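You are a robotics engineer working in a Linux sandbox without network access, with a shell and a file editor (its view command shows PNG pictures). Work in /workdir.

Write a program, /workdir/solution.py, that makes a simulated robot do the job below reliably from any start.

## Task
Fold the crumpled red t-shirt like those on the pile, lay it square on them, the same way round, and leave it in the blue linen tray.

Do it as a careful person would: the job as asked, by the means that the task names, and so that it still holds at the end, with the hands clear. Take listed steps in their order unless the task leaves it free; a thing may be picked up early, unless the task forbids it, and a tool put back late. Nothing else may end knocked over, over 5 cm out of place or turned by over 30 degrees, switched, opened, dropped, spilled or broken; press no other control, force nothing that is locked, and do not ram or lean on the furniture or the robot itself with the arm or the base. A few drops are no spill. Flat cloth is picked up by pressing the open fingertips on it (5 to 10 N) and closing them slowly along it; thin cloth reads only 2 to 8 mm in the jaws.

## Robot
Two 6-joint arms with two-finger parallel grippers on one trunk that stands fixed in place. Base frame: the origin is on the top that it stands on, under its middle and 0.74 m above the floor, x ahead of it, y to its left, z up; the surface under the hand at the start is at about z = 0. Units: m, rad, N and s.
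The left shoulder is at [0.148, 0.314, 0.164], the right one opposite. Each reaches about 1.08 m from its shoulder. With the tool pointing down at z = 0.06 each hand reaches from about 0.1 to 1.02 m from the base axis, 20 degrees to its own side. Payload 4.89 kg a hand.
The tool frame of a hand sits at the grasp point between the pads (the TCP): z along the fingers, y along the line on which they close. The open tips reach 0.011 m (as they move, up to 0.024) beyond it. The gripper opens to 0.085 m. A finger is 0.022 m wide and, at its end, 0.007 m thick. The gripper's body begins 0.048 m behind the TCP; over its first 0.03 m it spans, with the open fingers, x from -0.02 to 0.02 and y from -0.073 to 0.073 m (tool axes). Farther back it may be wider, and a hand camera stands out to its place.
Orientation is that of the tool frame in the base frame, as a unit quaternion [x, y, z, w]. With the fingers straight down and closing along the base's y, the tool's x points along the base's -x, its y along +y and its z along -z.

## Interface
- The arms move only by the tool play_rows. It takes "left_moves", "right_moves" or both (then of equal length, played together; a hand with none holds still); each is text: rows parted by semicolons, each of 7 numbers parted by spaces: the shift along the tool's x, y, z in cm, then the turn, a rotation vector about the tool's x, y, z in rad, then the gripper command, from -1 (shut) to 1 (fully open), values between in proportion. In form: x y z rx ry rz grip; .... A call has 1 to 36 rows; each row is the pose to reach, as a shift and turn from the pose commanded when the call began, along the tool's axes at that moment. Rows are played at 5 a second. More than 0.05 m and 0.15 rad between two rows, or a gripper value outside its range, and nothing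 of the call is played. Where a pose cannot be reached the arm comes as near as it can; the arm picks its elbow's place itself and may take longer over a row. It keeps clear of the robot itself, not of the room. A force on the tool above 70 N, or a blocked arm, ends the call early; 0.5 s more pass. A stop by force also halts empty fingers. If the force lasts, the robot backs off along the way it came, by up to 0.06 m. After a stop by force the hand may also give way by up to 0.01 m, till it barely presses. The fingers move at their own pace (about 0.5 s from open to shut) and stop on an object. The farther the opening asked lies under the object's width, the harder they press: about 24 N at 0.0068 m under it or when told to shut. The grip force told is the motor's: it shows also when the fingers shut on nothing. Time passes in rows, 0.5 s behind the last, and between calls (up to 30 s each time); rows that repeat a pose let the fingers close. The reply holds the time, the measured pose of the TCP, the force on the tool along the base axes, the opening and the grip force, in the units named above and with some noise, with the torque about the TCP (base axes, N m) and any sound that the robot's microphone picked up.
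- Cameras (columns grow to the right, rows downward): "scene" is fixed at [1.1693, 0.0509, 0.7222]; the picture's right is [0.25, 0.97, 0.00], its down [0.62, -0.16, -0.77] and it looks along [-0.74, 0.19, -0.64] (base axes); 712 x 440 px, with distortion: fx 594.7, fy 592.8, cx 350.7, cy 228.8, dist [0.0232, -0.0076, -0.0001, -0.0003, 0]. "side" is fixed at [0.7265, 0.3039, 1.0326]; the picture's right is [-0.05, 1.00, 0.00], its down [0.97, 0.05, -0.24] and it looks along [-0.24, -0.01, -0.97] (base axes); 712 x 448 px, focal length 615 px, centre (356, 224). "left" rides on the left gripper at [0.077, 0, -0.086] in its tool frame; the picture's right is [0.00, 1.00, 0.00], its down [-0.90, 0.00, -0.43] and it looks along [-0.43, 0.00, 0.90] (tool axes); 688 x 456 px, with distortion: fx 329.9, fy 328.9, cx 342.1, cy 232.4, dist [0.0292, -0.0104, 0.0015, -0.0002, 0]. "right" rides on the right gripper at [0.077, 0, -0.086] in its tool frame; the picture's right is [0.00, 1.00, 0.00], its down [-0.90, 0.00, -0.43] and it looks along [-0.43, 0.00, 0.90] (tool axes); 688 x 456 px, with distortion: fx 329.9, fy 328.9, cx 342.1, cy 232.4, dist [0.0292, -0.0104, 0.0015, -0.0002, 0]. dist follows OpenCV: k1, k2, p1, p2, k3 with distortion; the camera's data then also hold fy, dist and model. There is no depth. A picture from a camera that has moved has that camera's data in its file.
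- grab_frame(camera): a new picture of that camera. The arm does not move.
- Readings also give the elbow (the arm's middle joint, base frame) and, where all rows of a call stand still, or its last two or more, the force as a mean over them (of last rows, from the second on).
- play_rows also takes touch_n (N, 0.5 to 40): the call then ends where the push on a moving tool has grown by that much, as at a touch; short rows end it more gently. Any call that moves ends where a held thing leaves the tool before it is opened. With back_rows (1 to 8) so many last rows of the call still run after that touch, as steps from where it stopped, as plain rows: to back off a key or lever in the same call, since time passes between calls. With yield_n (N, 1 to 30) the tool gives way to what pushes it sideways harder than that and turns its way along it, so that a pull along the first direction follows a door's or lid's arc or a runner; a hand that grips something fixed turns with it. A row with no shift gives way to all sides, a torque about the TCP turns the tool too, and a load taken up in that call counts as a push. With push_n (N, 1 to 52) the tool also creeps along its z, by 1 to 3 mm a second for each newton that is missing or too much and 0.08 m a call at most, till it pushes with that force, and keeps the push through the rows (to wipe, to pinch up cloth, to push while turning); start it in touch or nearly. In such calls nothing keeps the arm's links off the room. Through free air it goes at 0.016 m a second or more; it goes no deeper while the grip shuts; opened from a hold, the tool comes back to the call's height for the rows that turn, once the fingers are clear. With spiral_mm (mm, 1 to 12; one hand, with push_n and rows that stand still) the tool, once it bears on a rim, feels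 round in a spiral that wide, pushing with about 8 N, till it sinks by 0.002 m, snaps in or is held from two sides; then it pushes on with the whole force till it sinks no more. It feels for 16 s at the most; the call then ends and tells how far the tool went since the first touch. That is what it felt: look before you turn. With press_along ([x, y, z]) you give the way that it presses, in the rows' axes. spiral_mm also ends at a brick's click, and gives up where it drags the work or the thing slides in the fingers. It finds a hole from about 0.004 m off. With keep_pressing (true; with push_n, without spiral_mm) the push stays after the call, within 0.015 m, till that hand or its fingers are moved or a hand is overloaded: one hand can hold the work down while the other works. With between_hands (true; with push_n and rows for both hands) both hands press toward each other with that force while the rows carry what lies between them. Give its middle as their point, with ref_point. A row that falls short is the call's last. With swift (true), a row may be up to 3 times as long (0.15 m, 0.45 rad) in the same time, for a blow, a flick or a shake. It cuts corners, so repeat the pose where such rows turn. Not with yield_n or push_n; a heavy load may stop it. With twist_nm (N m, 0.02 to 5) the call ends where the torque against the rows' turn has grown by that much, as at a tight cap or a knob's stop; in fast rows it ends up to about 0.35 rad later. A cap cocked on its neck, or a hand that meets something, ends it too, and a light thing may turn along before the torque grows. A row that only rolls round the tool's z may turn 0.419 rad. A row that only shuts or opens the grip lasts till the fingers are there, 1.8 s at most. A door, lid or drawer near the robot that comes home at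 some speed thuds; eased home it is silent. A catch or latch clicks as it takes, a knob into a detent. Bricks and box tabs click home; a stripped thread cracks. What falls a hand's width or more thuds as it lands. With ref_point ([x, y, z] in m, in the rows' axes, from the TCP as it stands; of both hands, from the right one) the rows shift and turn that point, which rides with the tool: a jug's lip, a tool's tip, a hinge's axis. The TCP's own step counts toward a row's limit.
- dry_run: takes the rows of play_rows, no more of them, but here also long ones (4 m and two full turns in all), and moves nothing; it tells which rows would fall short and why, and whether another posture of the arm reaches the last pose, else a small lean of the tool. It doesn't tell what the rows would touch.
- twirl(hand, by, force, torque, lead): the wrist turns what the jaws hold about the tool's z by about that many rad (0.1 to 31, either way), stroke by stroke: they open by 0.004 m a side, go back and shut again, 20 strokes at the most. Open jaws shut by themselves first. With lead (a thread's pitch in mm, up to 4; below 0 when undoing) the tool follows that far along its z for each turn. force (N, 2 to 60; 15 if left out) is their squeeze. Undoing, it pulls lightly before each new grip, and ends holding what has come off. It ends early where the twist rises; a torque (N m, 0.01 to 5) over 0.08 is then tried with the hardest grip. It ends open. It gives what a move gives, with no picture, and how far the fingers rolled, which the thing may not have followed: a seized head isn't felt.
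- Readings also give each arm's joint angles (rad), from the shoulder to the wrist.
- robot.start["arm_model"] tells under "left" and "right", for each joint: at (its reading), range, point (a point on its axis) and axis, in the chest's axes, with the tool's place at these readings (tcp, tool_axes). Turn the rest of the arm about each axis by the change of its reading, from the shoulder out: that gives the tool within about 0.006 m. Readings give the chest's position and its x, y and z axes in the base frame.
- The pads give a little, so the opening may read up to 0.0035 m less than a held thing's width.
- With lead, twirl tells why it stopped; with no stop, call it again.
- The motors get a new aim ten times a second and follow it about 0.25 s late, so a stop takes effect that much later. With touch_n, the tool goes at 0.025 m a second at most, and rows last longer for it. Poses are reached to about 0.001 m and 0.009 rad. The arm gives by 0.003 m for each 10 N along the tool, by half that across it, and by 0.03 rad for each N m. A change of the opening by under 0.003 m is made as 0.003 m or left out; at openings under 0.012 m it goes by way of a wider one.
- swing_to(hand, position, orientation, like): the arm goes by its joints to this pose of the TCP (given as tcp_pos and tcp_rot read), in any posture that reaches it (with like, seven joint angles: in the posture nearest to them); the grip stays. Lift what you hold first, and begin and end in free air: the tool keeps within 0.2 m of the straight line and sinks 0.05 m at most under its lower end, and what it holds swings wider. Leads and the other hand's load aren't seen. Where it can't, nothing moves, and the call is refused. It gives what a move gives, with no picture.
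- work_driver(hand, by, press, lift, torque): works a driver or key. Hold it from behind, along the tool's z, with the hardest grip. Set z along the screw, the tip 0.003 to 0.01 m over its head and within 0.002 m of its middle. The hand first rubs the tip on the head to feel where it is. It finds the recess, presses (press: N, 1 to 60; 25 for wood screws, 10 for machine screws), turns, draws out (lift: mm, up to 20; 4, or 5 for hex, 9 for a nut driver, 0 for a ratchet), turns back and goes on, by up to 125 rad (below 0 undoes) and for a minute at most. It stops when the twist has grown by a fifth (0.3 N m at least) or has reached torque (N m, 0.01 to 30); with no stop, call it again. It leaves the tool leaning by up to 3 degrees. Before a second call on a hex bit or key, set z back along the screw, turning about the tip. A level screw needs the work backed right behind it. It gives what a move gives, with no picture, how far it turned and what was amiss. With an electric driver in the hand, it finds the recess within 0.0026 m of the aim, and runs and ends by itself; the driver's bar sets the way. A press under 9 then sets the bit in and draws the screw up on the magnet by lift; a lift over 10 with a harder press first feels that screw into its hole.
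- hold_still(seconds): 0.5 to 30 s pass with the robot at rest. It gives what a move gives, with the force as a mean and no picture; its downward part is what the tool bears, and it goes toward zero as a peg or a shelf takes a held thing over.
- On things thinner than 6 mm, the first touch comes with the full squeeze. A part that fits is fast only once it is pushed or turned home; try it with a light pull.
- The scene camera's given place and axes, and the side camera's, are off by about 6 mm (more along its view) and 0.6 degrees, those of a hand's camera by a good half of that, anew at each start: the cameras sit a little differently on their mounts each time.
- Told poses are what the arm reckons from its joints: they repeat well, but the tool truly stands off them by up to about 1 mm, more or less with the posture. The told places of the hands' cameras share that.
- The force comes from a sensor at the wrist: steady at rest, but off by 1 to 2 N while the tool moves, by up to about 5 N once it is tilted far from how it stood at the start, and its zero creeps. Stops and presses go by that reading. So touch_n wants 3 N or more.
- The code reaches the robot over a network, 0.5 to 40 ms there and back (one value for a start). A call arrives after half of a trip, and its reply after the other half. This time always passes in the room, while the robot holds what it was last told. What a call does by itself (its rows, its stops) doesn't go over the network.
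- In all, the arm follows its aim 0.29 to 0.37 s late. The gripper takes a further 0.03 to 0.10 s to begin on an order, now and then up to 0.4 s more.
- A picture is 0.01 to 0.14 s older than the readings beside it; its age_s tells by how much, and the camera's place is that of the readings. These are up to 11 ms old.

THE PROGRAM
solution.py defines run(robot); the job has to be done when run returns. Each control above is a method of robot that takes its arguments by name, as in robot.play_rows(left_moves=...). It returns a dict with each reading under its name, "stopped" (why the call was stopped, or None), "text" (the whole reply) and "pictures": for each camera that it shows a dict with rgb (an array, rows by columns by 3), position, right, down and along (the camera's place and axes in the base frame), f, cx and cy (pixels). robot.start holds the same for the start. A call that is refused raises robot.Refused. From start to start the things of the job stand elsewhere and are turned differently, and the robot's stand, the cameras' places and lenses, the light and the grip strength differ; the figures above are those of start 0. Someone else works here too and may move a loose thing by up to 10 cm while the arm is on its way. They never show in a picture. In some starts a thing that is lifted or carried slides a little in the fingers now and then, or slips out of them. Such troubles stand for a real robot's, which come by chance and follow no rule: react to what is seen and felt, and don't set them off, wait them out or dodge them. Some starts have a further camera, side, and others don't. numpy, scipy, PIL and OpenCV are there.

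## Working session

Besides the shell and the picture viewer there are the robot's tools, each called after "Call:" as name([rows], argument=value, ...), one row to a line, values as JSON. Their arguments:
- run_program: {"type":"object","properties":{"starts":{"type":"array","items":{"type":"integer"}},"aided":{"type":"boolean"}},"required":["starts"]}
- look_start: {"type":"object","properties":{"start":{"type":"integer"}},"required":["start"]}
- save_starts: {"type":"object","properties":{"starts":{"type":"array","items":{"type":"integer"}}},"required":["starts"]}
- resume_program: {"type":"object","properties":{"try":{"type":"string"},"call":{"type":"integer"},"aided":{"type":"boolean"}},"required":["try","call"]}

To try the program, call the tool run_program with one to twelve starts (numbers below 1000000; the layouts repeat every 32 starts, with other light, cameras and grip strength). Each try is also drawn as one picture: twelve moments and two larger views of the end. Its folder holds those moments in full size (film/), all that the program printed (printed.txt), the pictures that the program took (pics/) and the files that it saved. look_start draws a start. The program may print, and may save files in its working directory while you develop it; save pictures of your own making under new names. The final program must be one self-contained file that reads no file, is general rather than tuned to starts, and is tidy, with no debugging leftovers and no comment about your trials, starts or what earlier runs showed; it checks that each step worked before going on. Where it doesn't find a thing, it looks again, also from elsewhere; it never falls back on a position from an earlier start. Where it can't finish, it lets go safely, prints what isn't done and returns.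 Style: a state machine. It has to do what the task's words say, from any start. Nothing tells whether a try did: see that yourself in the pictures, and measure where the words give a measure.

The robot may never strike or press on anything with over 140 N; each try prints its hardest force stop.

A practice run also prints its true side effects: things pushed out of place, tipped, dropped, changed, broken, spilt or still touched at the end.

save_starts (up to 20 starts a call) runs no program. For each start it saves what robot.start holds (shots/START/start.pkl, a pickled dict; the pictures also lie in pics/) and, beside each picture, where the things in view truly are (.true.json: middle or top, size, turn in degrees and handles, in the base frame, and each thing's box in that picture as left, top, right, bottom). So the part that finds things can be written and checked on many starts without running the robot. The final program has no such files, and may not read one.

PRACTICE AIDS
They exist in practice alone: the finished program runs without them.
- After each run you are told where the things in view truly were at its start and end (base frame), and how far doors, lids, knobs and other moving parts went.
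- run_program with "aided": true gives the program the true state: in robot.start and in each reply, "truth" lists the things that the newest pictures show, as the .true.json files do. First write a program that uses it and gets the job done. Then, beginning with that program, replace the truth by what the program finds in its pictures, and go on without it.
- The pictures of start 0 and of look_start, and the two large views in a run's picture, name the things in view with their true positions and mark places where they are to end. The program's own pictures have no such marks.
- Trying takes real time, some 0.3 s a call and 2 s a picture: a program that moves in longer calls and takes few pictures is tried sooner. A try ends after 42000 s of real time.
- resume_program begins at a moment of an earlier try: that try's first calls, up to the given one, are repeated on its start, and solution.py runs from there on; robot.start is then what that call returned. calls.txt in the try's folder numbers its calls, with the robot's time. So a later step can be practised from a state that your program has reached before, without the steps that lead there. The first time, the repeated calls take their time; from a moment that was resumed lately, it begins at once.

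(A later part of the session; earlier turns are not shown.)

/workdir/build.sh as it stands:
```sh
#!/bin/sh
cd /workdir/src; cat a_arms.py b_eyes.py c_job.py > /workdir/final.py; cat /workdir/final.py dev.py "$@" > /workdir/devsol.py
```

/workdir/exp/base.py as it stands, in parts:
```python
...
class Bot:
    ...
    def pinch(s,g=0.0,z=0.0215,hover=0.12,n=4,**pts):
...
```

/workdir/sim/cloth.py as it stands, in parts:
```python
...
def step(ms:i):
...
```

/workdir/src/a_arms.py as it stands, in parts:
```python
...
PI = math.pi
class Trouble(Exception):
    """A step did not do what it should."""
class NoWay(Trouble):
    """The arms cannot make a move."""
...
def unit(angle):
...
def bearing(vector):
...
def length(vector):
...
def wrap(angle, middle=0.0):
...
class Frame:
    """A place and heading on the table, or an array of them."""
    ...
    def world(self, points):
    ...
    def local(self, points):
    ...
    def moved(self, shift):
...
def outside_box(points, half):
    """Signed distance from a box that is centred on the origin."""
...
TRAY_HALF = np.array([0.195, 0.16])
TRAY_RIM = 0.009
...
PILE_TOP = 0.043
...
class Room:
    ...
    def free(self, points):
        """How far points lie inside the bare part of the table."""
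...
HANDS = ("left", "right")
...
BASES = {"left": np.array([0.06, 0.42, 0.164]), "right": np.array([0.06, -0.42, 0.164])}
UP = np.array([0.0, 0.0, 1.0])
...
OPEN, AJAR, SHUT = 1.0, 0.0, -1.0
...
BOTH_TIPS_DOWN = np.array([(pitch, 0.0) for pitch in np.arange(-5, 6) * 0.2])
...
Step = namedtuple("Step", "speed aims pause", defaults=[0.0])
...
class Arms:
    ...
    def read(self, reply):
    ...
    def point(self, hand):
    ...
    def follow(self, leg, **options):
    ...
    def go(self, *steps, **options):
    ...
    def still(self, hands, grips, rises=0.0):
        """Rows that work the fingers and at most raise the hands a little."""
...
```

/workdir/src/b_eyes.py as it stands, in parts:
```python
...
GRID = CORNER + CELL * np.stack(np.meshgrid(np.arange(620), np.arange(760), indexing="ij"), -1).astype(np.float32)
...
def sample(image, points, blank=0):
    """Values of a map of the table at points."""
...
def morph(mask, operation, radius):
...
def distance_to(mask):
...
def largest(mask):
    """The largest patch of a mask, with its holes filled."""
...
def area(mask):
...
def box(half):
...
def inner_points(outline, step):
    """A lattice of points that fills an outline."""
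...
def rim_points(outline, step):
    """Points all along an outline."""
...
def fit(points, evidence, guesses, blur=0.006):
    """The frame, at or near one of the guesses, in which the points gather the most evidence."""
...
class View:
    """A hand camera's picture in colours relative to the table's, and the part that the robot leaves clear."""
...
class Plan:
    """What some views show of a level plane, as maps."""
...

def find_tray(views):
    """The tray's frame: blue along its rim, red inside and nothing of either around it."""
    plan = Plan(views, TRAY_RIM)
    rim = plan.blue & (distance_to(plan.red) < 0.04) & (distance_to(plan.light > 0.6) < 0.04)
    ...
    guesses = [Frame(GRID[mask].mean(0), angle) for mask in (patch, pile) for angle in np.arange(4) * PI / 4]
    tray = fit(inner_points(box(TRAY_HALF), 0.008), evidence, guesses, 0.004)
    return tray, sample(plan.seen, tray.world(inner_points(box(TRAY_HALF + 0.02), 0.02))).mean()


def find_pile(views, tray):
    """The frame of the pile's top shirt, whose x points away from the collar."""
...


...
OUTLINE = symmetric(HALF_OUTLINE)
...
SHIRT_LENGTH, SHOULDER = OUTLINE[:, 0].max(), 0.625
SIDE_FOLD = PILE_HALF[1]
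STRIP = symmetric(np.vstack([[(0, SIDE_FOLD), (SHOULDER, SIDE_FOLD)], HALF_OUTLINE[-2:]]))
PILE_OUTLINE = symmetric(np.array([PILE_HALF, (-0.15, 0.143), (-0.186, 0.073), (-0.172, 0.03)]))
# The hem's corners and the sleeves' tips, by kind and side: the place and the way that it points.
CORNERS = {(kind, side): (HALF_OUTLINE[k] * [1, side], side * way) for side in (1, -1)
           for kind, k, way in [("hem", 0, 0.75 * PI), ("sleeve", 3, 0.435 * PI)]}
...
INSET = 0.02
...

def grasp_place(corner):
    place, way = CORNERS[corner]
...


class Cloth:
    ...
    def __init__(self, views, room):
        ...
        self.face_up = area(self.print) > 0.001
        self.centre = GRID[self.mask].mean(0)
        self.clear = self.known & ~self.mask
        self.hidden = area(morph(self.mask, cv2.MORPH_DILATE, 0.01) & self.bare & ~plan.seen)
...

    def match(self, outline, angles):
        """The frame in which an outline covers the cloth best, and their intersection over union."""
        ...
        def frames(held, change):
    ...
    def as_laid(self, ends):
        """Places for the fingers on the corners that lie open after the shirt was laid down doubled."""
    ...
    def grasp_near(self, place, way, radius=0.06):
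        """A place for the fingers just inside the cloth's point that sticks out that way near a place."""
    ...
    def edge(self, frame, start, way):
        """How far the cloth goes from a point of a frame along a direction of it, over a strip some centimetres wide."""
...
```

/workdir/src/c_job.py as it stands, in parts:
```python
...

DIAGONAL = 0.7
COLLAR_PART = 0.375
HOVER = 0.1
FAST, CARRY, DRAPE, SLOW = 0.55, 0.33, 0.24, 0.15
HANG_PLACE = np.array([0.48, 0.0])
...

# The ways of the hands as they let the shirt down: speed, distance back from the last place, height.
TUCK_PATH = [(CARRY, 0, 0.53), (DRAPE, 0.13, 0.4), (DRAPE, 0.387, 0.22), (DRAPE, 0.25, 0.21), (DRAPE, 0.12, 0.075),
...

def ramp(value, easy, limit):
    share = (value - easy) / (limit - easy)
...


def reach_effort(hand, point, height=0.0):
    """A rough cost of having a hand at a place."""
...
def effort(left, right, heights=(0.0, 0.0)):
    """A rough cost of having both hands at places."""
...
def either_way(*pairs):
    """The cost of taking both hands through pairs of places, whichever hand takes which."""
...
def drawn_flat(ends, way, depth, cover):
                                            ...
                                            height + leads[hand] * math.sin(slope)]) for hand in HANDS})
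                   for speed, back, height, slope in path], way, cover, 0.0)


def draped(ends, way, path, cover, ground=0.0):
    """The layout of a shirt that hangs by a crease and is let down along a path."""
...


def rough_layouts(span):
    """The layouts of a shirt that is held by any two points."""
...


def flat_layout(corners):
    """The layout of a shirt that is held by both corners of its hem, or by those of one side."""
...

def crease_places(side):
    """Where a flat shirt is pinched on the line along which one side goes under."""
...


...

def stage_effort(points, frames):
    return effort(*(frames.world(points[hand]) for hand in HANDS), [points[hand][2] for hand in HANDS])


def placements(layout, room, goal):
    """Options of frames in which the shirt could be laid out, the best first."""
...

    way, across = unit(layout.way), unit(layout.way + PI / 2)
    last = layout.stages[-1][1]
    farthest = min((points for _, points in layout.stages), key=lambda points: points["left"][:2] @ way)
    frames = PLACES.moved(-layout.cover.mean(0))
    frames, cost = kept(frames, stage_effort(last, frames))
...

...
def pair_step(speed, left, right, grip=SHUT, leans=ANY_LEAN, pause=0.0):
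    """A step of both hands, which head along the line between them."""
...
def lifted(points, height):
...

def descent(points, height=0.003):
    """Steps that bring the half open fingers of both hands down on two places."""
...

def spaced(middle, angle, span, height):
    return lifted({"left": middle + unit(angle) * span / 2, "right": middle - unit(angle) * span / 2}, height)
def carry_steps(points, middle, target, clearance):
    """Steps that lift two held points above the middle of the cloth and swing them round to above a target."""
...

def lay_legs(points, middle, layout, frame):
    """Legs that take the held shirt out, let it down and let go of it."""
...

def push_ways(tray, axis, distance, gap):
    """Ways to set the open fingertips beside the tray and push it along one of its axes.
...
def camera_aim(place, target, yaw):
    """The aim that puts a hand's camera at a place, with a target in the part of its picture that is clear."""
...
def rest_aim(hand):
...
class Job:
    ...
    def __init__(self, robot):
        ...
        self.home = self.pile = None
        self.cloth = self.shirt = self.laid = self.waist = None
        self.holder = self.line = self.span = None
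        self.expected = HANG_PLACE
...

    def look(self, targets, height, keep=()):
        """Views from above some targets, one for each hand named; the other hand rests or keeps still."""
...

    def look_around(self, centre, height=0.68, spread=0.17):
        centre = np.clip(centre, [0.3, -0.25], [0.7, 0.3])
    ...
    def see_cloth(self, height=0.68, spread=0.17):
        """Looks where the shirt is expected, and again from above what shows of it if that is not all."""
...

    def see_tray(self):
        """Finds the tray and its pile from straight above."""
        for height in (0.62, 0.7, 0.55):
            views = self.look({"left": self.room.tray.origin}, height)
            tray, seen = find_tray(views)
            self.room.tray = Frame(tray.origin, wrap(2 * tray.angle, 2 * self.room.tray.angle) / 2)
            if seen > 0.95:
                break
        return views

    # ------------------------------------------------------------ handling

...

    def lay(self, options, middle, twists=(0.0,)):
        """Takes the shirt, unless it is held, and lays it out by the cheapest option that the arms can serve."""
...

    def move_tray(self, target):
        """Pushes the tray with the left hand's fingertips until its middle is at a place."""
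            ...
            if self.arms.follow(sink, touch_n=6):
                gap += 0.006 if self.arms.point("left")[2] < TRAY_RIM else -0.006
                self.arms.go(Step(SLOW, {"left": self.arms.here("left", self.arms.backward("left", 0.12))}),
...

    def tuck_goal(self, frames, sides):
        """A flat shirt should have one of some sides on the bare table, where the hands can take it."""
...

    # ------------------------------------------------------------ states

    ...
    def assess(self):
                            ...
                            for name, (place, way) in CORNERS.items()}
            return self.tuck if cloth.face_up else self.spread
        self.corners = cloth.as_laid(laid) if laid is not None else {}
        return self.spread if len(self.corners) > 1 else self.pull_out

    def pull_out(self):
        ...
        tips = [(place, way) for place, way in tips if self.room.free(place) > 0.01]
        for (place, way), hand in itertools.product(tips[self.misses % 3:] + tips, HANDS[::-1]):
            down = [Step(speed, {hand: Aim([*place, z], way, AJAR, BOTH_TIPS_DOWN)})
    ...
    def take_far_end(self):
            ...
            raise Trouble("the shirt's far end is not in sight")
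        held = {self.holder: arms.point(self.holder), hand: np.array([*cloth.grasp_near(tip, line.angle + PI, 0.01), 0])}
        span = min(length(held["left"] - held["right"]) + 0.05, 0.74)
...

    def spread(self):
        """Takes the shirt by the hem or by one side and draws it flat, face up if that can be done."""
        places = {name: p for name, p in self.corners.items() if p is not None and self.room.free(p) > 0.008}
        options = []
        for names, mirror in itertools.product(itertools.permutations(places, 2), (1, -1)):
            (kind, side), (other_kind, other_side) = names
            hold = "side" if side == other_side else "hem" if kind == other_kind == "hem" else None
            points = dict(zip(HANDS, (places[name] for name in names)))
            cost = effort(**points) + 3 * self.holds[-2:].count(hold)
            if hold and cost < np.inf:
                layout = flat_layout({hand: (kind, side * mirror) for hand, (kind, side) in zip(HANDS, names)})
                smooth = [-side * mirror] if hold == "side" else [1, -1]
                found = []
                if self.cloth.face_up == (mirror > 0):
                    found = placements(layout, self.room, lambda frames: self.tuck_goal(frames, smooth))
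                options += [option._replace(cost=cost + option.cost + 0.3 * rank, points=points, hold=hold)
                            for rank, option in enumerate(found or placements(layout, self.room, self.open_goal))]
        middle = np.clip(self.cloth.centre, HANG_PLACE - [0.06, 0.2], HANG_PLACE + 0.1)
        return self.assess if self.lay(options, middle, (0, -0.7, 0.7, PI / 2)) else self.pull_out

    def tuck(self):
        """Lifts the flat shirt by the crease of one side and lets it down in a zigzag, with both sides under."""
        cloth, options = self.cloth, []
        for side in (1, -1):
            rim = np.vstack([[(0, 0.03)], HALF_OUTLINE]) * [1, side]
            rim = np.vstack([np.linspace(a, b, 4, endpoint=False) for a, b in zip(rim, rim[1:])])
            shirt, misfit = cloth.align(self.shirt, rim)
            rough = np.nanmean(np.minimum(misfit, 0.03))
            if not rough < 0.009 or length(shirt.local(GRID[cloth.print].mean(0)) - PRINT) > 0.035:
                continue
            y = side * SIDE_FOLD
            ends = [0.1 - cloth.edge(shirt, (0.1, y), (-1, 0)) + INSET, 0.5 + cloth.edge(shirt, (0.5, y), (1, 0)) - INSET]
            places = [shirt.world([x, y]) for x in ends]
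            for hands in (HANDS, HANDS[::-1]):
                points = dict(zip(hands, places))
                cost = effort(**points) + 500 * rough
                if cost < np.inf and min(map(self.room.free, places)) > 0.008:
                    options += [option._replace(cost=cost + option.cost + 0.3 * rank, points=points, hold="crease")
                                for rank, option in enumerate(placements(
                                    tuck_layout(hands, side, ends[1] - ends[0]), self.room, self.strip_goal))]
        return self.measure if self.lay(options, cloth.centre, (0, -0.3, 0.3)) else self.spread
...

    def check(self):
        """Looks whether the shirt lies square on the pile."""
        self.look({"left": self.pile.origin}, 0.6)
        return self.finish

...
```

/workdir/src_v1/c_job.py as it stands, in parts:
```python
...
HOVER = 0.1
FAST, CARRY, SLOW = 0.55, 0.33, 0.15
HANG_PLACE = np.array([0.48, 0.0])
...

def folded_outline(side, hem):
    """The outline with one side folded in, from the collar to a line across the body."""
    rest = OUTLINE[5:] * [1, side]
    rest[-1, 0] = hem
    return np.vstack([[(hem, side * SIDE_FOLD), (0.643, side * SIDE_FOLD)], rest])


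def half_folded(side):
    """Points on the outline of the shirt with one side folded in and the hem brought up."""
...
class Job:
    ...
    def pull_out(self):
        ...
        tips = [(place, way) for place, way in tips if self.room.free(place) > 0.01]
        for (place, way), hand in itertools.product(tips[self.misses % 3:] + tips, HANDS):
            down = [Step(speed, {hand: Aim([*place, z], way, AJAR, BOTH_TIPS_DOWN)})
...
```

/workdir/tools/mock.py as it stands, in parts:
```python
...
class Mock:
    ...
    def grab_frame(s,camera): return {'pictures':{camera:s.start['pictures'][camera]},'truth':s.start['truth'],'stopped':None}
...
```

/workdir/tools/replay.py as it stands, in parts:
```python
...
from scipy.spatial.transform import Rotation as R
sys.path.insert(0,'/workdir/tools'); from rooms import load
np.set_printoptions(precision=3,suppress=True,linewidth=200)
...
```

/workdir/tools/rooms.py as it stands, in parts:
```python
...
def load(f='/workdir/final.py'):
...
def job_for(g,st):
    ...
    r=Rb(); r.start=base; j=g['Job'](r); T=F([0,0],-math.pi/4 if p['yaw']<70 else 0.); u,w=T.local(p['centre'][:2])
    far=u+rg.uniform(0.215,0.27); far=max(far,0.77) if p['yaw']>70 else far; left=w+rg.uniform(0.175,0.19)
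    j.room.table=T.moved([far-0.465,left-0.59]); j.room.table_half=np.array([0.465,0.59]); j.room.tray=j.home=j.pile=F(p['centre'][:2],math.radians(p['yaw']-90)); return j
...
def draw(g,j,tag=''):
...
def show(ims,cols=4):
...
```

```bash
cd /workdir && cp -r src src_F && python3 - <<'EOF'
import re
p='/workdir/src/c_job.py'; s=open(p).read()

def cut(a,b,new):
    global s
    i=s.index(a); j=s.index(b,i) if b else len(s); s=s[:i]+new+s[j:]

cut('DIAGONAL = 0.7','HOVER = 0.1','''DIAGONAL = 0.7
PACKET = 0.36
WAIST = SHIRT_LENGTH - PACKET
''')
cut('# The ways of the hands as they let','def ramp','''# The hands' zigzag over the pile: speed, distance back from the last place, height.
ZIGZAG = [(CARRY, 0.045, 0.52), (0.2, 0.305, 0.29), (0.2, 0.145, 0.18), (0.2, 0.035, 0.07), (0.1, 0, 0.022)]

# How a held shirt comes to lie: the hands' speed and places at each stage, the way that they draw it,
# and the points that it then covers.
Layout = namedtuple("Layout", "stages way cover")
# A layout put somewhere, a name for the hold, the places where the hands pinch, and how they are turned there.
Option = namedtuple("Option", "cost layout frame hold points turns", defaults=[None, None, {}])


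''')
s=s.replace('''for speed, back, height, slope in path], way, cover, 0.0)''','''for speed, back, height, slope in path], way, cover)''')
cut('def draped(','def rough_layouts','''def turned_over(starts, ends, rise, height):
    """The stages that take two held points over to their ends in low arcs."""
    return [(SLOW if angle > 3 else 0.28,
             {hand: np.array([*(start + (ends[hand] - start) * (1 - math.cos(angle)) / 2),
                              height + rise * length(ends[hand] - start) * math.sin(angle)])
              for hand, start in starts.items()}) for angle in np.linspace(0, PI, 7)[1:]]


''')
cut('def crease_places','def stage_effort','''def side_layout(corners):
    """The layout of a shirt that is held by the corners of one side, which is folded in once the shirt lies flat."""
    flat = flat_layout(corners)
    starts = {hand: grasp_place(corner) for hand, corner in corners.items()}
    ends = {hand: np.array([x, 2 * np.sign(y) * SIDE_FOLD - y]) for hand, (x, y) in starts.items()}
    return flat._replace(stages=flat.stages + turned_over(starts, ends, 0.27, 0.012))


def hem_places(side):
    """Where the hem is pinched once one side is folded in."""
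    return np.array([[INSET, side * (SIDE_FOLD - INSET)], [INSET, -side * 0.2]])


def raised_places(places, side):
    """Where places on the hem go: over the waist, and a little off the folded side to leave its crease open."""
    return places * [-1, 1] + [2 * WAIST - 0.024, -side * 0.02]


def crease_places(side):
    """Where the half folded shirt is pinched on its folded side: at the shoulder and at the waist."""
    return np.array([[0.56, side * (SIDE_FOLD - 0.028)], [WAIST + 0.018, side * (SIDE_FOLD - 0.012)]])


def pile_layout(hands, side, places=None, middle=WAIST + PACKET / 2):
    """The layout, in the pile's frame, of the half folded shirt that is held at two places on its crease."""
    places = crease_places(side) if places is None else places
    along = dict(zip(hands, middle - places[:, 0] + [-0.005, 0.005]))
    stages = [(speed, {hand: np.array([along[hand], side * (SIDE_FOLD - 0.018 - back), PILE_TOP + height])
                       for hand in HANDS}) for speed, back, height in ZIGZAG]
    return Layout(stages, side * PI / 2, PILE_OUTLINE)


''')
s=s.replace('''    last = layout.stages[-1][1]
    farthest = min((points for _, points in layout.stages), key=lambda points: points["left"][:2] @ way)
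''','''    farthest, *_, last = sorted((points for _, points in layout.stages), key=lambda points: points["left"][:2] @ way)
''')
cut('def descent','def spaced','''def descent(points):
    """Steps that bring the half open fingers of both hands down on two places."""
    return [pair_step(speed, **{hand: point + rise * UP for hand, point in points.items()}, grip=AJAR, leans=BOTH_TIPS_DOWN)
            for speed, rise in [(FAST, HOVER), (0.25, 0.025), (0.08, 0)]]


''')
cut('def lay_legs','def push_ways','''def lay_legs(points, middle, option):
    """Legs that pinch the shirt unless it is held, hang it if its middle is given, let it down and let go of it."""
    stages = [(speed, {hand: np.array([*option.frame.world(p), p[2]]) for hand, p in ends.items()})
              for speed, ends in option.layout.stages]
    steps = [pair_step(speed, **ends) for speed, ends in stages]
    legs = [descent(points)] if option.points else []
    if middle is not None:
        legs.append(carry_steps(points, middle, stages[0][1], 0.04) + [steps.pop(0)._replace(speed=0.12, pause=0.2)])
    let_go = [pair_step(speed, **{hand: end + rise * UP for hand, end in stages[-1][1].items()}, grip=AJAR, pause=pause)
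              for speed, rise, pause in [(SLOW, 0, 0.35), (CARRY, 0.11, 0)]]
    return [[step._replace(aims={hand: aim._replace(yaw=aim.yaw + option.turns.get(hand, 0))
                                 for hand, aim in step.aims.items()}) for step in leg] for leg in legs + [steps, let_go]]


''')
s=s.replace('''        self.cloth = self.shirt = self.laid = self.waist = None
''','''        self.cloth = self.shirt = self.laid = self.side = self.grasps = self.middle = self.carriers = None
''')
cut('    def look(self','    def look_around','''    def look(self, targets, height, keep=(), aside=(0, 0)):
        """Views from above some targets, one for each hand named; the other hand rests or keeps still."""
        for pull, drop, turn in itertools.product((0, 0.08, 0.16, 0.26), (0, 0.07), (PI / 2, 2.3, 0.5)):
            aims = {hand: rest_aim(hand) for hand in HANDS if hand not in keep}
            for hand, target in targets.items():
                outward = target - BASES[hand][:2]
                place = target + aside - unit(bearing(outward)) * pull * np.sign(length(outward) - 0.4)
                aims[hand] = camera_aim(np.array([*place, height - drop]), target, turn * np.sign(BASES[hand][1]))
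            try:
                self.arms.go(Step(FAST, aims), period=2 * PI)
            except NoWay:
                continue
            return [View(self.robot.grab_frame(camera=hand)["pictures"][hand], hand, self.arms) for hand in targets]
        raise NoWay("there is no place to look from")

''')
cut('    def see_tray','    # ------------------------------------------------------------ handling','''    def see_tray(self):
        """Finds the tray from above its right side, where the pile does not hide its rim."""
        for height in (0.62, 0.7, 0.55):
            views = self.look({"left": self.room.tray.origin}, height, aside=(0, -0.09))
            tray, seen = find_tray(views, self.room.tray)
            self.room.tray = Frame(tray.origin, wrap(2 * tray.angle, 2 * self.room.tray.angle) / 2)
            if seen > 0.95:
                break
        return views

''')
cut('    def lay(self','    def move_tray','''    def lay(self, options, middle=None, twists=(0.0,)):
        """Carries out the cheapest option that the arms can serve, and tells whether there was one."""
        arms = self.arms
        for option in sorted(options, key=lambda option: option.cost)[:16]:
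            points = option.points or {hand: arms.point(hand) for hand in HANDS}
            try:
                *legs, let_go = arms.plan(*lay_legs(points, middle, option), twists=twists)[1]
            except NoWay:
                continue
            if option.points:
                arms.follow(legs.pop(0))
                arms.pinch(HANDS)
            for leg in legs:
                arms.follow(leg)
            self.shirt, self.expected = option.frame, option.frame.world(option.layout.cover.mean(0))
            self.side = int(np.sign(option.layout.way))
            self.laid = np.array([arms.point(hand)[:2] for hand in HANDS])
            self.holds.append(option.hold)
            arms.holding.clear()
            arms.follow(let_go)
            return True
        return False

''')
s=s.replace('''gap += 0.006 if self.arms.point("left")[2] < TRAY_RIM else -0.006''','''gap += 0.007 if self.arms.point("left")[2] < 2 * TRAY_RIM else -0.007''')
cut('    def tuck_goal','    # ------------------------------------------------------------ states','''    def fold_goal(self, frames, side):
        """A shirt with one side folded in should lie where its hem can be brought up and its crease be taken."""
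        hem = hem_places(side)
        hem, raised = (frames.world(places[:, None]) for places in (hem, raised_places(hem, side)))
        top = frames.world(np.array([[SHIRT_LENGTH, 0.07], [SHIRT_LENGTH, -0.07], [SHOULDER, side * SIDE_FOLD],
                                     [SHOULDER, -side * SIDE_FOLD]])[:, None])
        cost = either_way(hem, raised) + 2 * ramp(self.room.free(hem), 0.08, 0.015).sum(0)
        return cost + 2 * ramp(self.room.free(top), 0.06, 0.0).sum(0) + self.docks(frames, side)[1].min(0)

    def docks(self, shirts, side):
        """Places for the tray, with the hands that take half folded shirts there, and the cost of each for each shirt."""
        rim = shirts.world(rim_points(folded_outline(side, WAIST), 0.12)[:, None])
        grasps = shirts.world(crease_places(side)[:, None])
        ways, costs = [], []
        for hands, shift in itertools.product((HANDS, HANDS[::-1]), np.arange(0, 0.4, 0.03)):
            dock = self.home.moved([0, -shift])
            cost = sum(8 * reach_effort(hand, dock.world(points[hand]), points[hand][2])
                       for _, points in pile_layout(hands, side).stages for hand in HANDS) + 2 * shift + 0.5 * (shift > 0)
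            if cost < np.inf or not ways:
                ways.append((dock, hands))
                costs.append(cost + effort(**dict(zip(hands, grasps)))
                             + 3 * ramp(outside_box(dock.local(rim), TRAY_HALF).min(0), 0.07, 0.01))
        return ways, np.array(costs)

''')
s=s.replace("return self.tuck if cloth.face_up else self.spread\n        self.corners = cloth.as_laid(laid) if laid is not None else {}\n","else:\n            self.corners = cloth.as_laid(laid) if laid is not None else {}\n").replace("            else:\n            self.corners = cloth.as_laid","        else:\n            self.corners = cloth.as_laid")
s=s.replace("tips[self.misses % 3:] + tips, HANDS[::-1])","tips[self.misses % 3:] + tips, HANDS)")
s=s.replace('''held = {self.holder: arms.point(self.holder), hand: np.array([*cloth.grasp_near(tip, line.angle + PI, 0.01), 0])}''','''held = {self.holder: arms.point(self.holder), **lifted({hand: cloth.grasp_near(tip, line.angle + PI, 0.01)}, 0.003)}''')
cut('    def spread(self)','    def check(self)','''    def spread(self):
        """Draws the shirt flat by its hem or by one side; if it comes to lie on its face, that side is folded in."""
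        places = {name: p for name, p in self.corners.items() if p is not None and self.room.free(p) > 0.008}
        options = []
        for names, mirror in itertools.product(itertools.permutations(places, 2), (1, -1)):
            (kind, side), (other_kind, other_side) = names
            hold = "side" if side == other_side else "hem" if kind == other_kind == "hem" else None
            points = lifted(dict(zip(HANDS, (places[name] for name in names))), 0.003)
            cost = effort(*(places[name] for name in names)) + 3 * self.holds[-2:].count(hold)
            if hold and cost < np.inf:
                corners = {hand: (kind, side * mirror) for hand, (kind, side) in zip(HANDS, names)}
                found = []
                if hold == "side" and self.cloth.face_up == (mirror < 0):
                    found = placements(side_layout(corners), self.room, lambda frames: self.fold_goal(frames, side * mirror))
                hold = "fold" if found else hold
                options += [option._replace(cost=cost + option.cost + 0.3 * rank, hold=hold, points=points) for rank, option
                            in enumerate(found or placements(flat_layout(corners), self.room, self.open_goal))]
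        middle = np.clip(self.cloth.centre, HANG_PLACE - [0.06, 0.2], HANG_PLACE + 0.1)
        if not self.lay(options, middle, (0, -0.7, 0.7, PI / 2)):
            return self.pull_out
        return self.fold_hem if self.holds[-1] == "fold" else self.assess

    def fold_hem(self):
        """Checks the folded side, and brings the hem up to the shoulders."""
        cloth, side = self.see_cloth(), self.side
        shirt, likeness = cloth.match(folded_outline(side, 0), [self.shirt.angle])
        shirt, bulge = cloth.squared(shirt, side, (0.06, 0.18, 0.3, 0.42, 0.54))
        if likeness < 0.85 or cloth.face_up or cloth.lettered:
            self.corners = {name: cloth.grasp_near(shirt.world(place), shirt.angle + way, 0.12)
                            for name, (place, way) in CORNERS.items() if name[1] != side}
            return self.spread
        places = hem_places(side)
        places[1, 1] = -side * min(cloth.edge(shirt, (0.07, 0), (0, -side)) - 0.025, 0.2)
        places[:, 0] = [0.12 - cloth.edge(shirt, (0.12, y), (-1, 0)) + INSET for y in places[:, 1]]
        options = []
        for hands in (HANDS, HANDS[::-1]):
            starts, ends = (dict(zip(hands, p)) for p in (places, raised_places(places, side)))
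            layout = Layout(turned_over(starts, ends, 0.3, 0.018), side * PI / 2, folded_outline(side, WAIST))
            cost = sum(effort(**{hand: shirt.world(p[hand]) for hand in HANDS}) for p in (starts, ends))
            options.append(Option(cost, layout, shirt, "hem", lifted(dict(zip(hands, shirt.world(places))), 0.003)))
        if min(self.room.free(shirt.world(places))) < 0.003 or not self.lay(options, twists=(0, -0.6, 0.6, PI / 2)):
            raise NoWay("the arms cannot bring the hem up")
        return self.measure

    def measure(self):
        """Checks the half folded shirt and finds the places to take it by."""
        cloth, side = self.see_cloth(0.55, 0.13), self.side
        shirt, likeness = cloth.match(folded_outline(side, WAIST), [self.shirt.angle])
        if likeness < 0.8:
            raise Trouble("the hem is not folded up neatly")
        self.shirt = shirt = cloth.squared(shirt, side, (0.36, 0.42, 0.48, 0.54))[0]
        waists = [0.45 - cloth.edge(shirt, (0.45, side * y), (-1, 0)) for y in (0.1, -0.1)]
        self.grasps = crease_places(side)
        self.grasps[:, 0] = max(shirt.local(self.laid), key=lambda p: side * p[1])[0] + 0.005, waists[0] + 0.018
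        self.grasps[:, 1] += [side * (cloth.edge(shirt, (x + 0.015, 0), (0, side)) - SIDE_FOLD) for x in self.grasps[:, 0]]
        self.middle = (SHIRT_LENGTH + np.mean(waists)) / 2
        return self.fetch_tray

    def fetch_tray(self):
        """Brings the tray to where both hands can reach across it."""
        ways, costs = self.docks(self.shirt, self.side)
        dock, self.carriers = ways[costs.argmin()]
        self.pile = find_pile(self.move_tray(dock.origin), self.room.tray)
        return self.drape

    def drape(self):
        """Lifts the shirt by its folded side and lets it down on the pile in a zigzag that tucks the other side under."""
        points = lifted(dict(zip(self.carriers, self.shirt.world(self.grasps))), 0.008)
        layout = pile_layout(self.carriers, self.side, self.grasps, self.middle)
        option = Option(0, layout, self.pile, "crease", points, {self.carriers[0]: -0.45 * self.side})
        if not self.lay([option], self.cloth.centre):
            raise NoWay("the arms cannot take the shirt to the pile")
        return self.check

''')
s=s.replace('''        self.look({"left": self.pile.origin}, 0.6)
''','''        self.look_around(self.pile.origin, 0.55, 0.14)
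''')
s=s.replace("FAST, CARRY, DRAPE, SLOW = 0.55, 0.33, 0.24, 0.15","FAST, CARRY, SLOW = 0.55, 0.33, 0.15")
open(p,'w').write(s)

p='/workdir/src/b_eyes.py'; s=open(p).read()
cut('def find_tray','def find_pile','''def find_tray(views, last=None):
    """The tray's frame: blue along its rim, red inside and nothing of either around it."""
    plan = Plan(views, TRAY_RIM)
    rim = plan.blue & (distance_to(plan.red) < 0.04) & (distance_to(plan.light > 0.6) < 0.04)
    patch = largest(morph(rim, cv2.MORPH_DILATE, 0.04)) & rim
    near = distance_to(patch) < 0.18
    if last is not None:
        near |= outside_box(last.local(GRID), TRAY_HALF) < 0.02
    pile = largest(plan.red & near)
    if area(patch) < (0.003 if last is None else 0.0002) or not pile.any():
        raise Trouble("the tray is not in sight")
    evidence = 2.0 * plan.blue + 0.3 * plan.red - (plan.seen & ~plan.blue & ~pile)
    angles = np.arange(4) * PI / 4 if last is None else [last.angle]
    guesses = [Frame(GRID[mask].mean(0), angle) for mask in (patch, pile) for angle in angles]
    tray = fit(inner_points(box(TRAY_HALF), 0.008), evidence, guesses, 0.004)
    return tray, sample(plan.seen, tray.world(inner_points(box(TRAY_HALF + 0.02), 0.02))).mean()


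''')
cut('STRIP = symmetric','PILE_OUTLINE =','')
s=s.replace('''def grasp_place(corner):''','''def folded_outline(side, hem):
    """The outline with one side folded in, from the collar to a line across the body."""
    rest = OUTLINE[5:] * [1, side]
    rest[-1, 0] = hem
    return np.vstack([[(hem, side * SIDE_FOLD), (SHOULDER, side * SIDE_FOLD)], rest])


def grasp_place(corner):''')
s=s.replace('''        self.centre = GRID[self.mask].mean(0)
''','''        self.lettered = area(morph(self.mask, cv2.MORPH_ERODE, 0.04) & ~plan.red & (plan.light > 0.45)) > 0.00015
        self.centre = GRID[self.mask].mean(0)
''')
s+='''
    def squared(self, frame, side, stations):
        """The frame, near a given one, that fits the crease of a folded side and the collar's top; the crease's bulge."""
        widths = np.array([self.edge(frame, (x, 0), (0, side)) for x in stations])
        slope, width = np.polyfit(stations, widths, 1)
        frame = Frame(frame.world([0, side * (width - SIDE_FOLD)]), frame.angle + side * math.atan(slope))
        top = 0.55 + max(self.edge(frame, (0.55, y), (1, 0)) for y in np.array([0.08, 0.06, -0.06, -0.08]))
        return frame.moved([top - SHIRT_LENGTH, 0]), np.abs(widths - np.polyval([slope, width], stations)).max()
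'''
open(p,'w').write(s)
EOF
grep -n "def assess" -A 14 src/c_job.py
cat > tools/pl.py <<'EOF'
import sys,time; sys.path.insert(0,'/workdir/tools'); from replay import *; from rooms import *
import json,os
g=load(); ims=[]
def put(j,tag,opts,outline,side=0):
    im=draw(g,j,tag+(f' {opts[0].cost:.1f}' if opts else ' -'))
    if opts:
        o=opts[0]; F=o.frame; cv2.polylines(im,[px(F.world(outline))],True,(0,0,200),2)
        for h,cc in(('left',(0,200,0)),('right',(0,140,255))):
            P=px([F.world(p[h]) for _,p in o.layout.stages]); cv2.polylines(im,[P],False,cc,1); cv2.circle(im,tuple(map(int,P[-1])),3,cc,-1)
        if side: d,c=j.docks(F,side); D,hs=d[c.argmin()]; cv2.polylines(im,[px(D.world(g['box'](g['TRAY_HALF'])))],True,(200,60,0),1); cv2.putText(im,f'{hs[0]} {c.min():.1f}',(3,262),0,0.45,(0,255,255),1)
    ims.append(im)
for st in map(int,sys.argv[1:]):
    j=job_for(g,st); j.span=0.76; t=time.time()
    put(j,f'{st} diag',sorted([o for L in g['rough_layouts'](0.76) for o in g['placements'](L,j.room,j.diagonal_goal)],key=lambda o:o.cost),np.array([[0,.38],[0,-.38],[-.42,-.12],[-.42,.12]]))
    for nm,c in [('hemL-',{'left':('hem',-1),'right':('sleeve',-1)}),('hemL+',{'left':('hem',1),'right':('sleeve',1)}),('hemR+',{'right':('hem',1),'left':('sleeve',1)}),('hemR-',{'right':('hem',-1),'left':('sleeve',-1)})]:
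        s=c['left'][1]; put(j,nm,g['placements'](g['side_layout'](c),j.room,lambda f:j.fold_goal(f,s)),g['folded_outline'](s,0),s)
    print(st,round(time.time()-t,1),end='; ')
show(ims,5)
EOF
./build.sh && rm -f view/o.jpg && python3 tools/pl.py 0 1 7 22 4
```

```text
433:    def assess(self):
434-        """Looks how the shirt lies and chooses what to do with it."""
435-        cloth = self.see_cloth()
436-        laid, self.laid = self.laid, None
437-        self.shirt, likeness = cloth.match(OUTLINE, np.arange(12) * PI / 6) if cloth.area > 0.2 else (None, 0)
438-        if likeness > (0.8 if laid is None or self.holds[-1] == "diagonal" else 0.7):
439-            self.corners = {name: cloth.grasp_near(self.shirt.world(place), self.shirt.angle + way, 0.12)
440-                            for name, (place, way) in CORNERS.items()}
441-        else:
442-            self.corners = cloth.as_laid(laid) if laid is not None else {}
443-        return self.spread if len(self.corners) > 1 else self.pull_out
444-
445-    def pull_out(self):
446-        """Pinches a tip of the heap and lifts it."""
447-        if self.cloth.area < 0.12:
0 0.4; 1 0.4; 7 0.4; 22 0.4; 4 0.4; 
```

View /workdir/view/o.jpg

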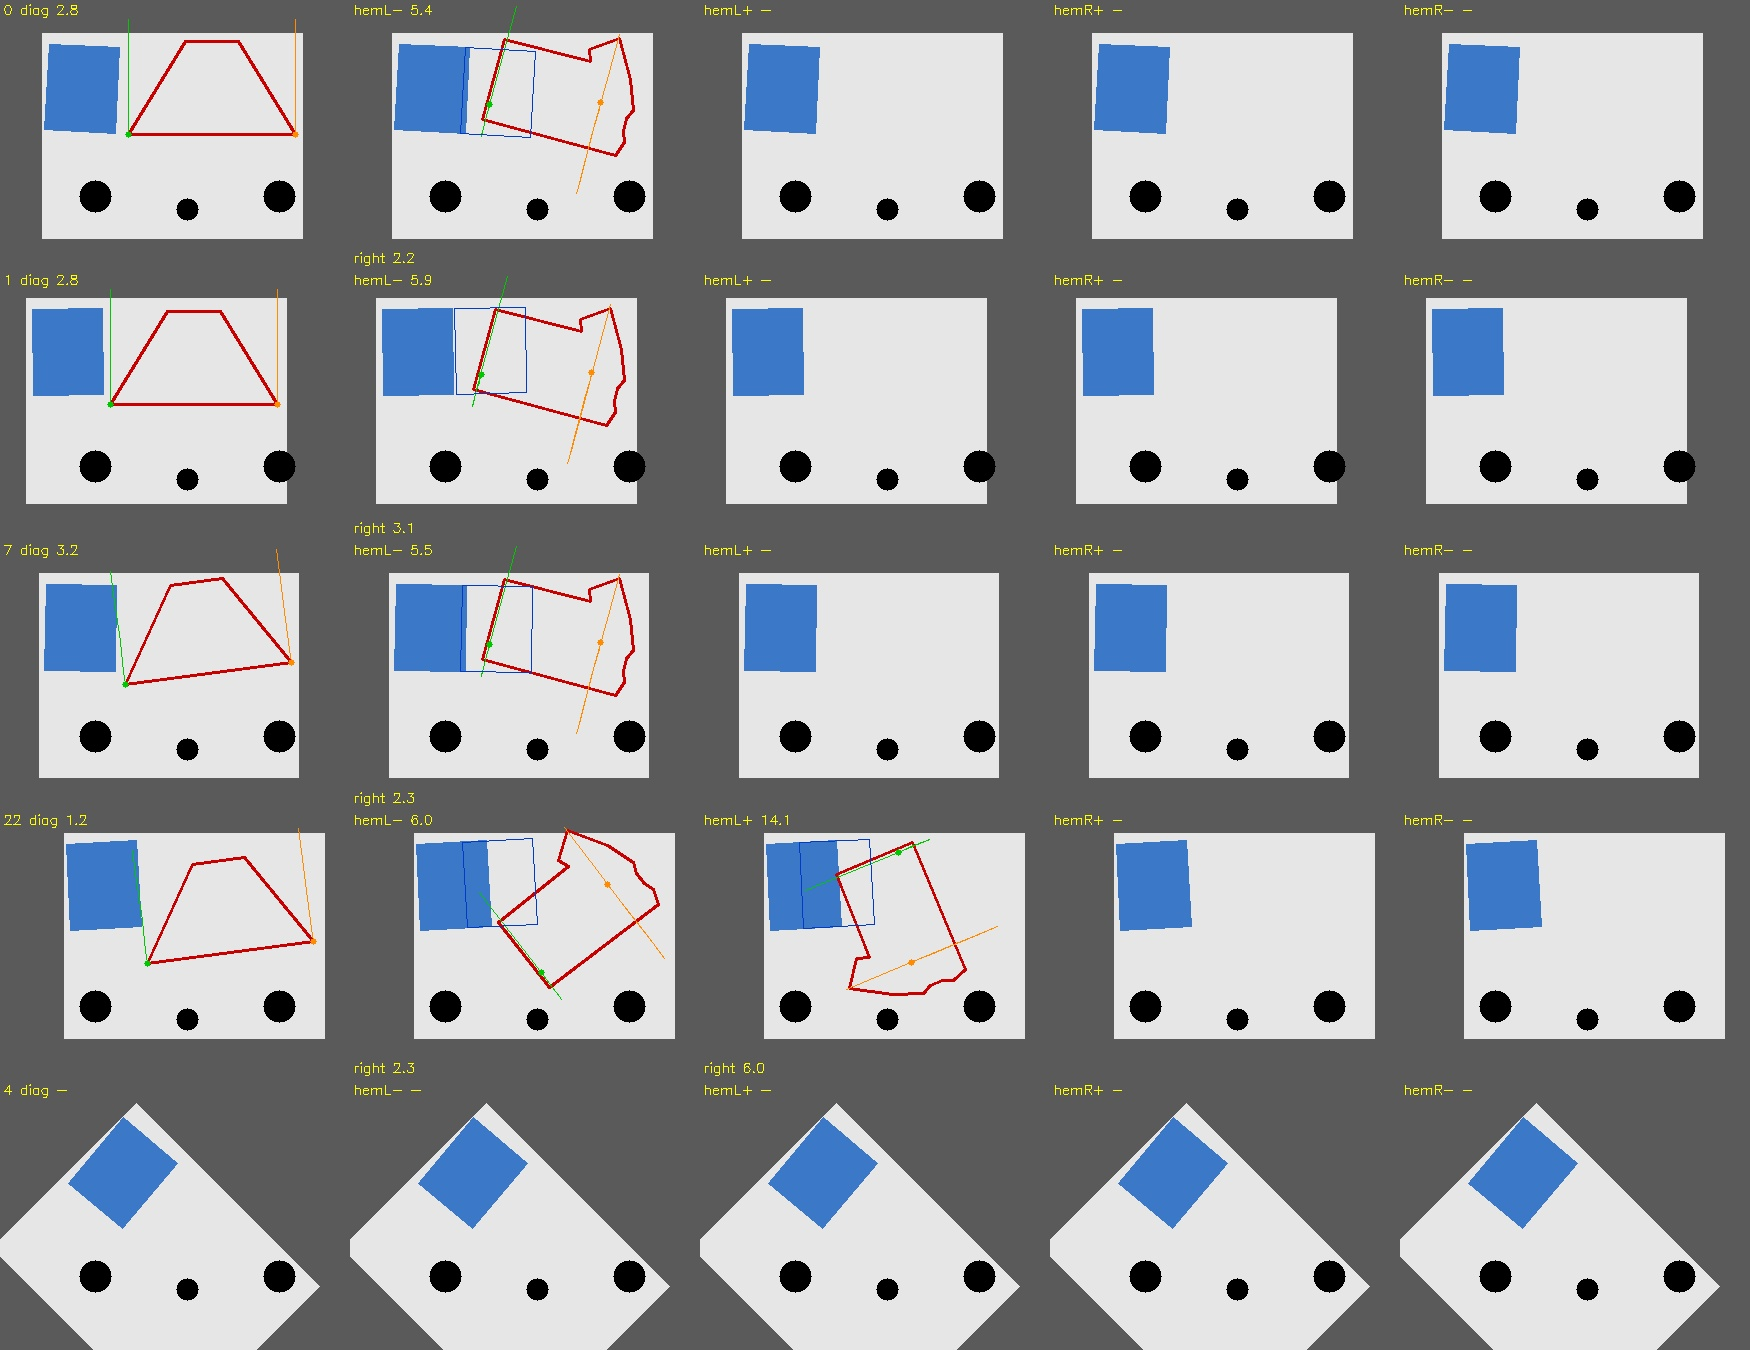

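```bash
cd /workdir && ls runs/006_start4; grep "table\|tray\|pile" runs/006_start4/log.txt | head; rm -f view/o.jpg; python3 tools/dm.py 3 600 runs/006_start4/d02* shots/4/pics/000_scene.png shots/9/pics/000_scene.png shots/23/pics/000_scene.png shots/28/pics/000_scene.png shots/29/pics/000_scene.png; python3 - <<'EOF'
import json,glob
for st in (4,9,23,28,29):
    th=sum([json.load(open(x))['things'] for x in glob.glob(f'/workdir/shots/{st}/pics/*scene.true.json')],[])
    print(st,[(t['name'],t.get('centre'),t.get('yaw')) for t in th if 'folded' not in t['name']])
EOF
```

```text
calls.txt
d01_pile.jpg
d02_table.jpg
d03_end.jpg
film.png
log.txt
printed.txt
s000_survey.pkl
s005_make_room.pkl
solution.py
   11s t=  1.9 #3   tray (0.527,0.290,139.2) seen 1.00
   21s t=  4.1 #5   tray (0.529,0.292,139.2) seen 1.00
   21s t=  4.1 #5   pile (0.531,0.287,320.5)
   22s t=  4.1 #5   table (0.207,0.156,315.2) [0.427, 0.509]
4 [('blue linen tray inside', None, 49.0), ('red staff t-shirt', [0.259, -0.034, 0.039], None), ('burger press plunger', [0.714, 0.587, 0.302], None), ('blue linen tray', [0.529, 0.297, 0.005], 49.0)]
9 [('blue linen tray inside', None, 46.0), ('red staff t-shirt', [0.268, 0.051, 0.039], None), ('burger press plunger', [0.714, 0.657, 0.302], None), ('blue linen tray', [0.569, 0.344, 0.005], 46.0)]
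23 [('blue linen tray inside', None, 45.0), ('red staff t-shirt', [0.235, -0.057, 0.039], None), ('blue linen tray', [0.534, 0.303, 0.005], 45.0), ('burger press plunger', [0.714, 0.587, 0.302], None)]
28 [('blue linen tray inside', None, 48.0), ('red staff t-shirt', [0.266, -0.008, 0.039], None), ('salad spinner lid', [0.538, 0.884, 0.255], None), ('blue linen tray', [0.563, 0.338, 0.005], 48.0), ('salad spinner basket', [0.534, 0.887, 0.169], None), ('salad spinner', [0.528, 0.893, 0.187], 45.0), ('salad spinner crank', [0.572, 0.926, 0.306], None)]
29 [('blue linen tray inside', None, 41.0), ('red staff t-shirt', [0.27, -0.107, 0.039], None), ('burger press plunger', [0.714, 0.587, 0.302], None), ('salad spinner lid', [0.538, 0.813, 0.255], None), ('salad spinner basket', [0.534, 0.817, 0.169], None), ('salad spinner crank', [0.572, 0.855, 0.306], None), ('mince ball', [0.851, 0.689, 0.153], 45.0), ('salad spinner', [0.528, 0.823, 0.187], 45.0), ('blue linen tray', [0.53, 0.294, 0.005], 41.0), ('side plate', [0.856, 0.721, 0.134], 45.0)]
```

View /workdir/view/o.jpg

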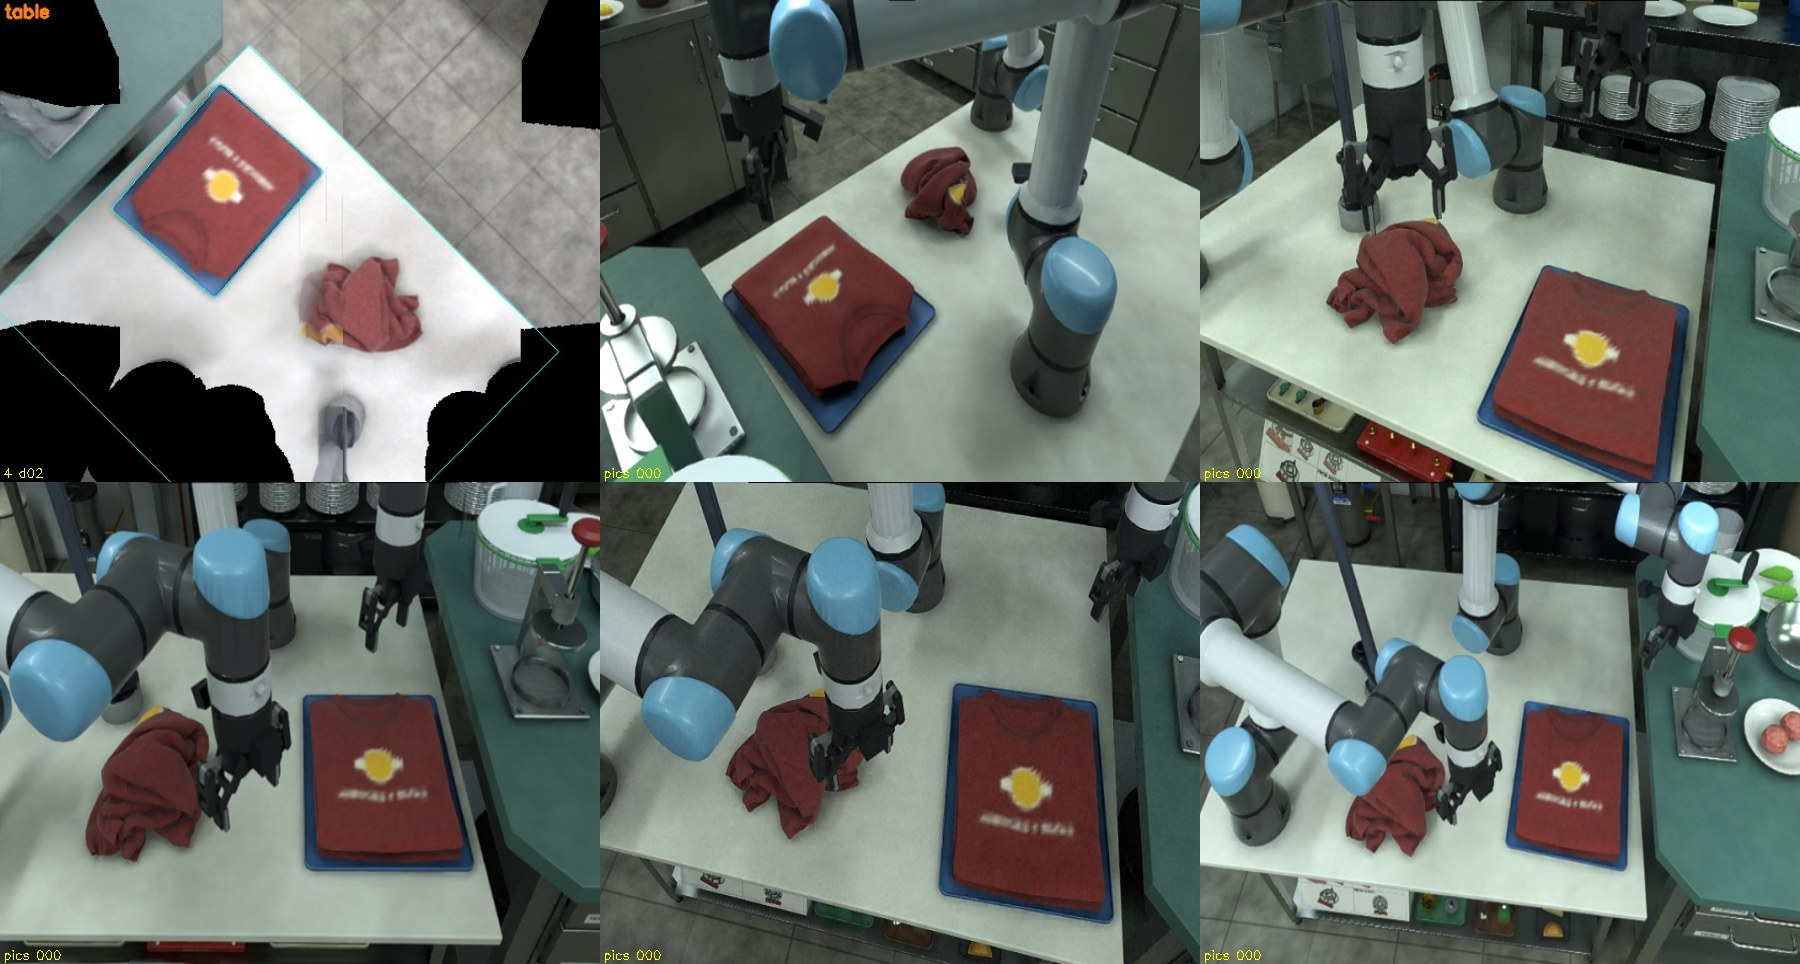

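```bash
cd /workdir && sed -i 's/far=u+rg.uniform(0.215,0.27);/far=u+(rg.uniform(0.215,0.27) if p["yaw"]>70 else rg.uniform(0.255,0.295));/' tools/rooms.py && python3 - <<'EOF'
s=open('/workdir/tools/pl.py').read()
s=s.replace("for st in map(int,sys.argv[1:]):\n    j=job_for(g,st);","for a in sys.argv[1:]:\n    st,*b=a.split(':'); st=int(st); j=job_for(g,st); j.room.tray=j.home.moved([-float(b[0]),-float(b[1]) if len(b)>1 else 0]) if b else j.home;")
open('/workdir/tools/pl.py','w').write(s)
EOF
rm -f view/o.jpg && python3 tools/pl.py 4:0.4 9:0.4 23:0.4 28:0.45 29:0.35
```

```text
4 0.4; 9 0.4; 23 0.4; 28 0.5; 29 0.4; 
```

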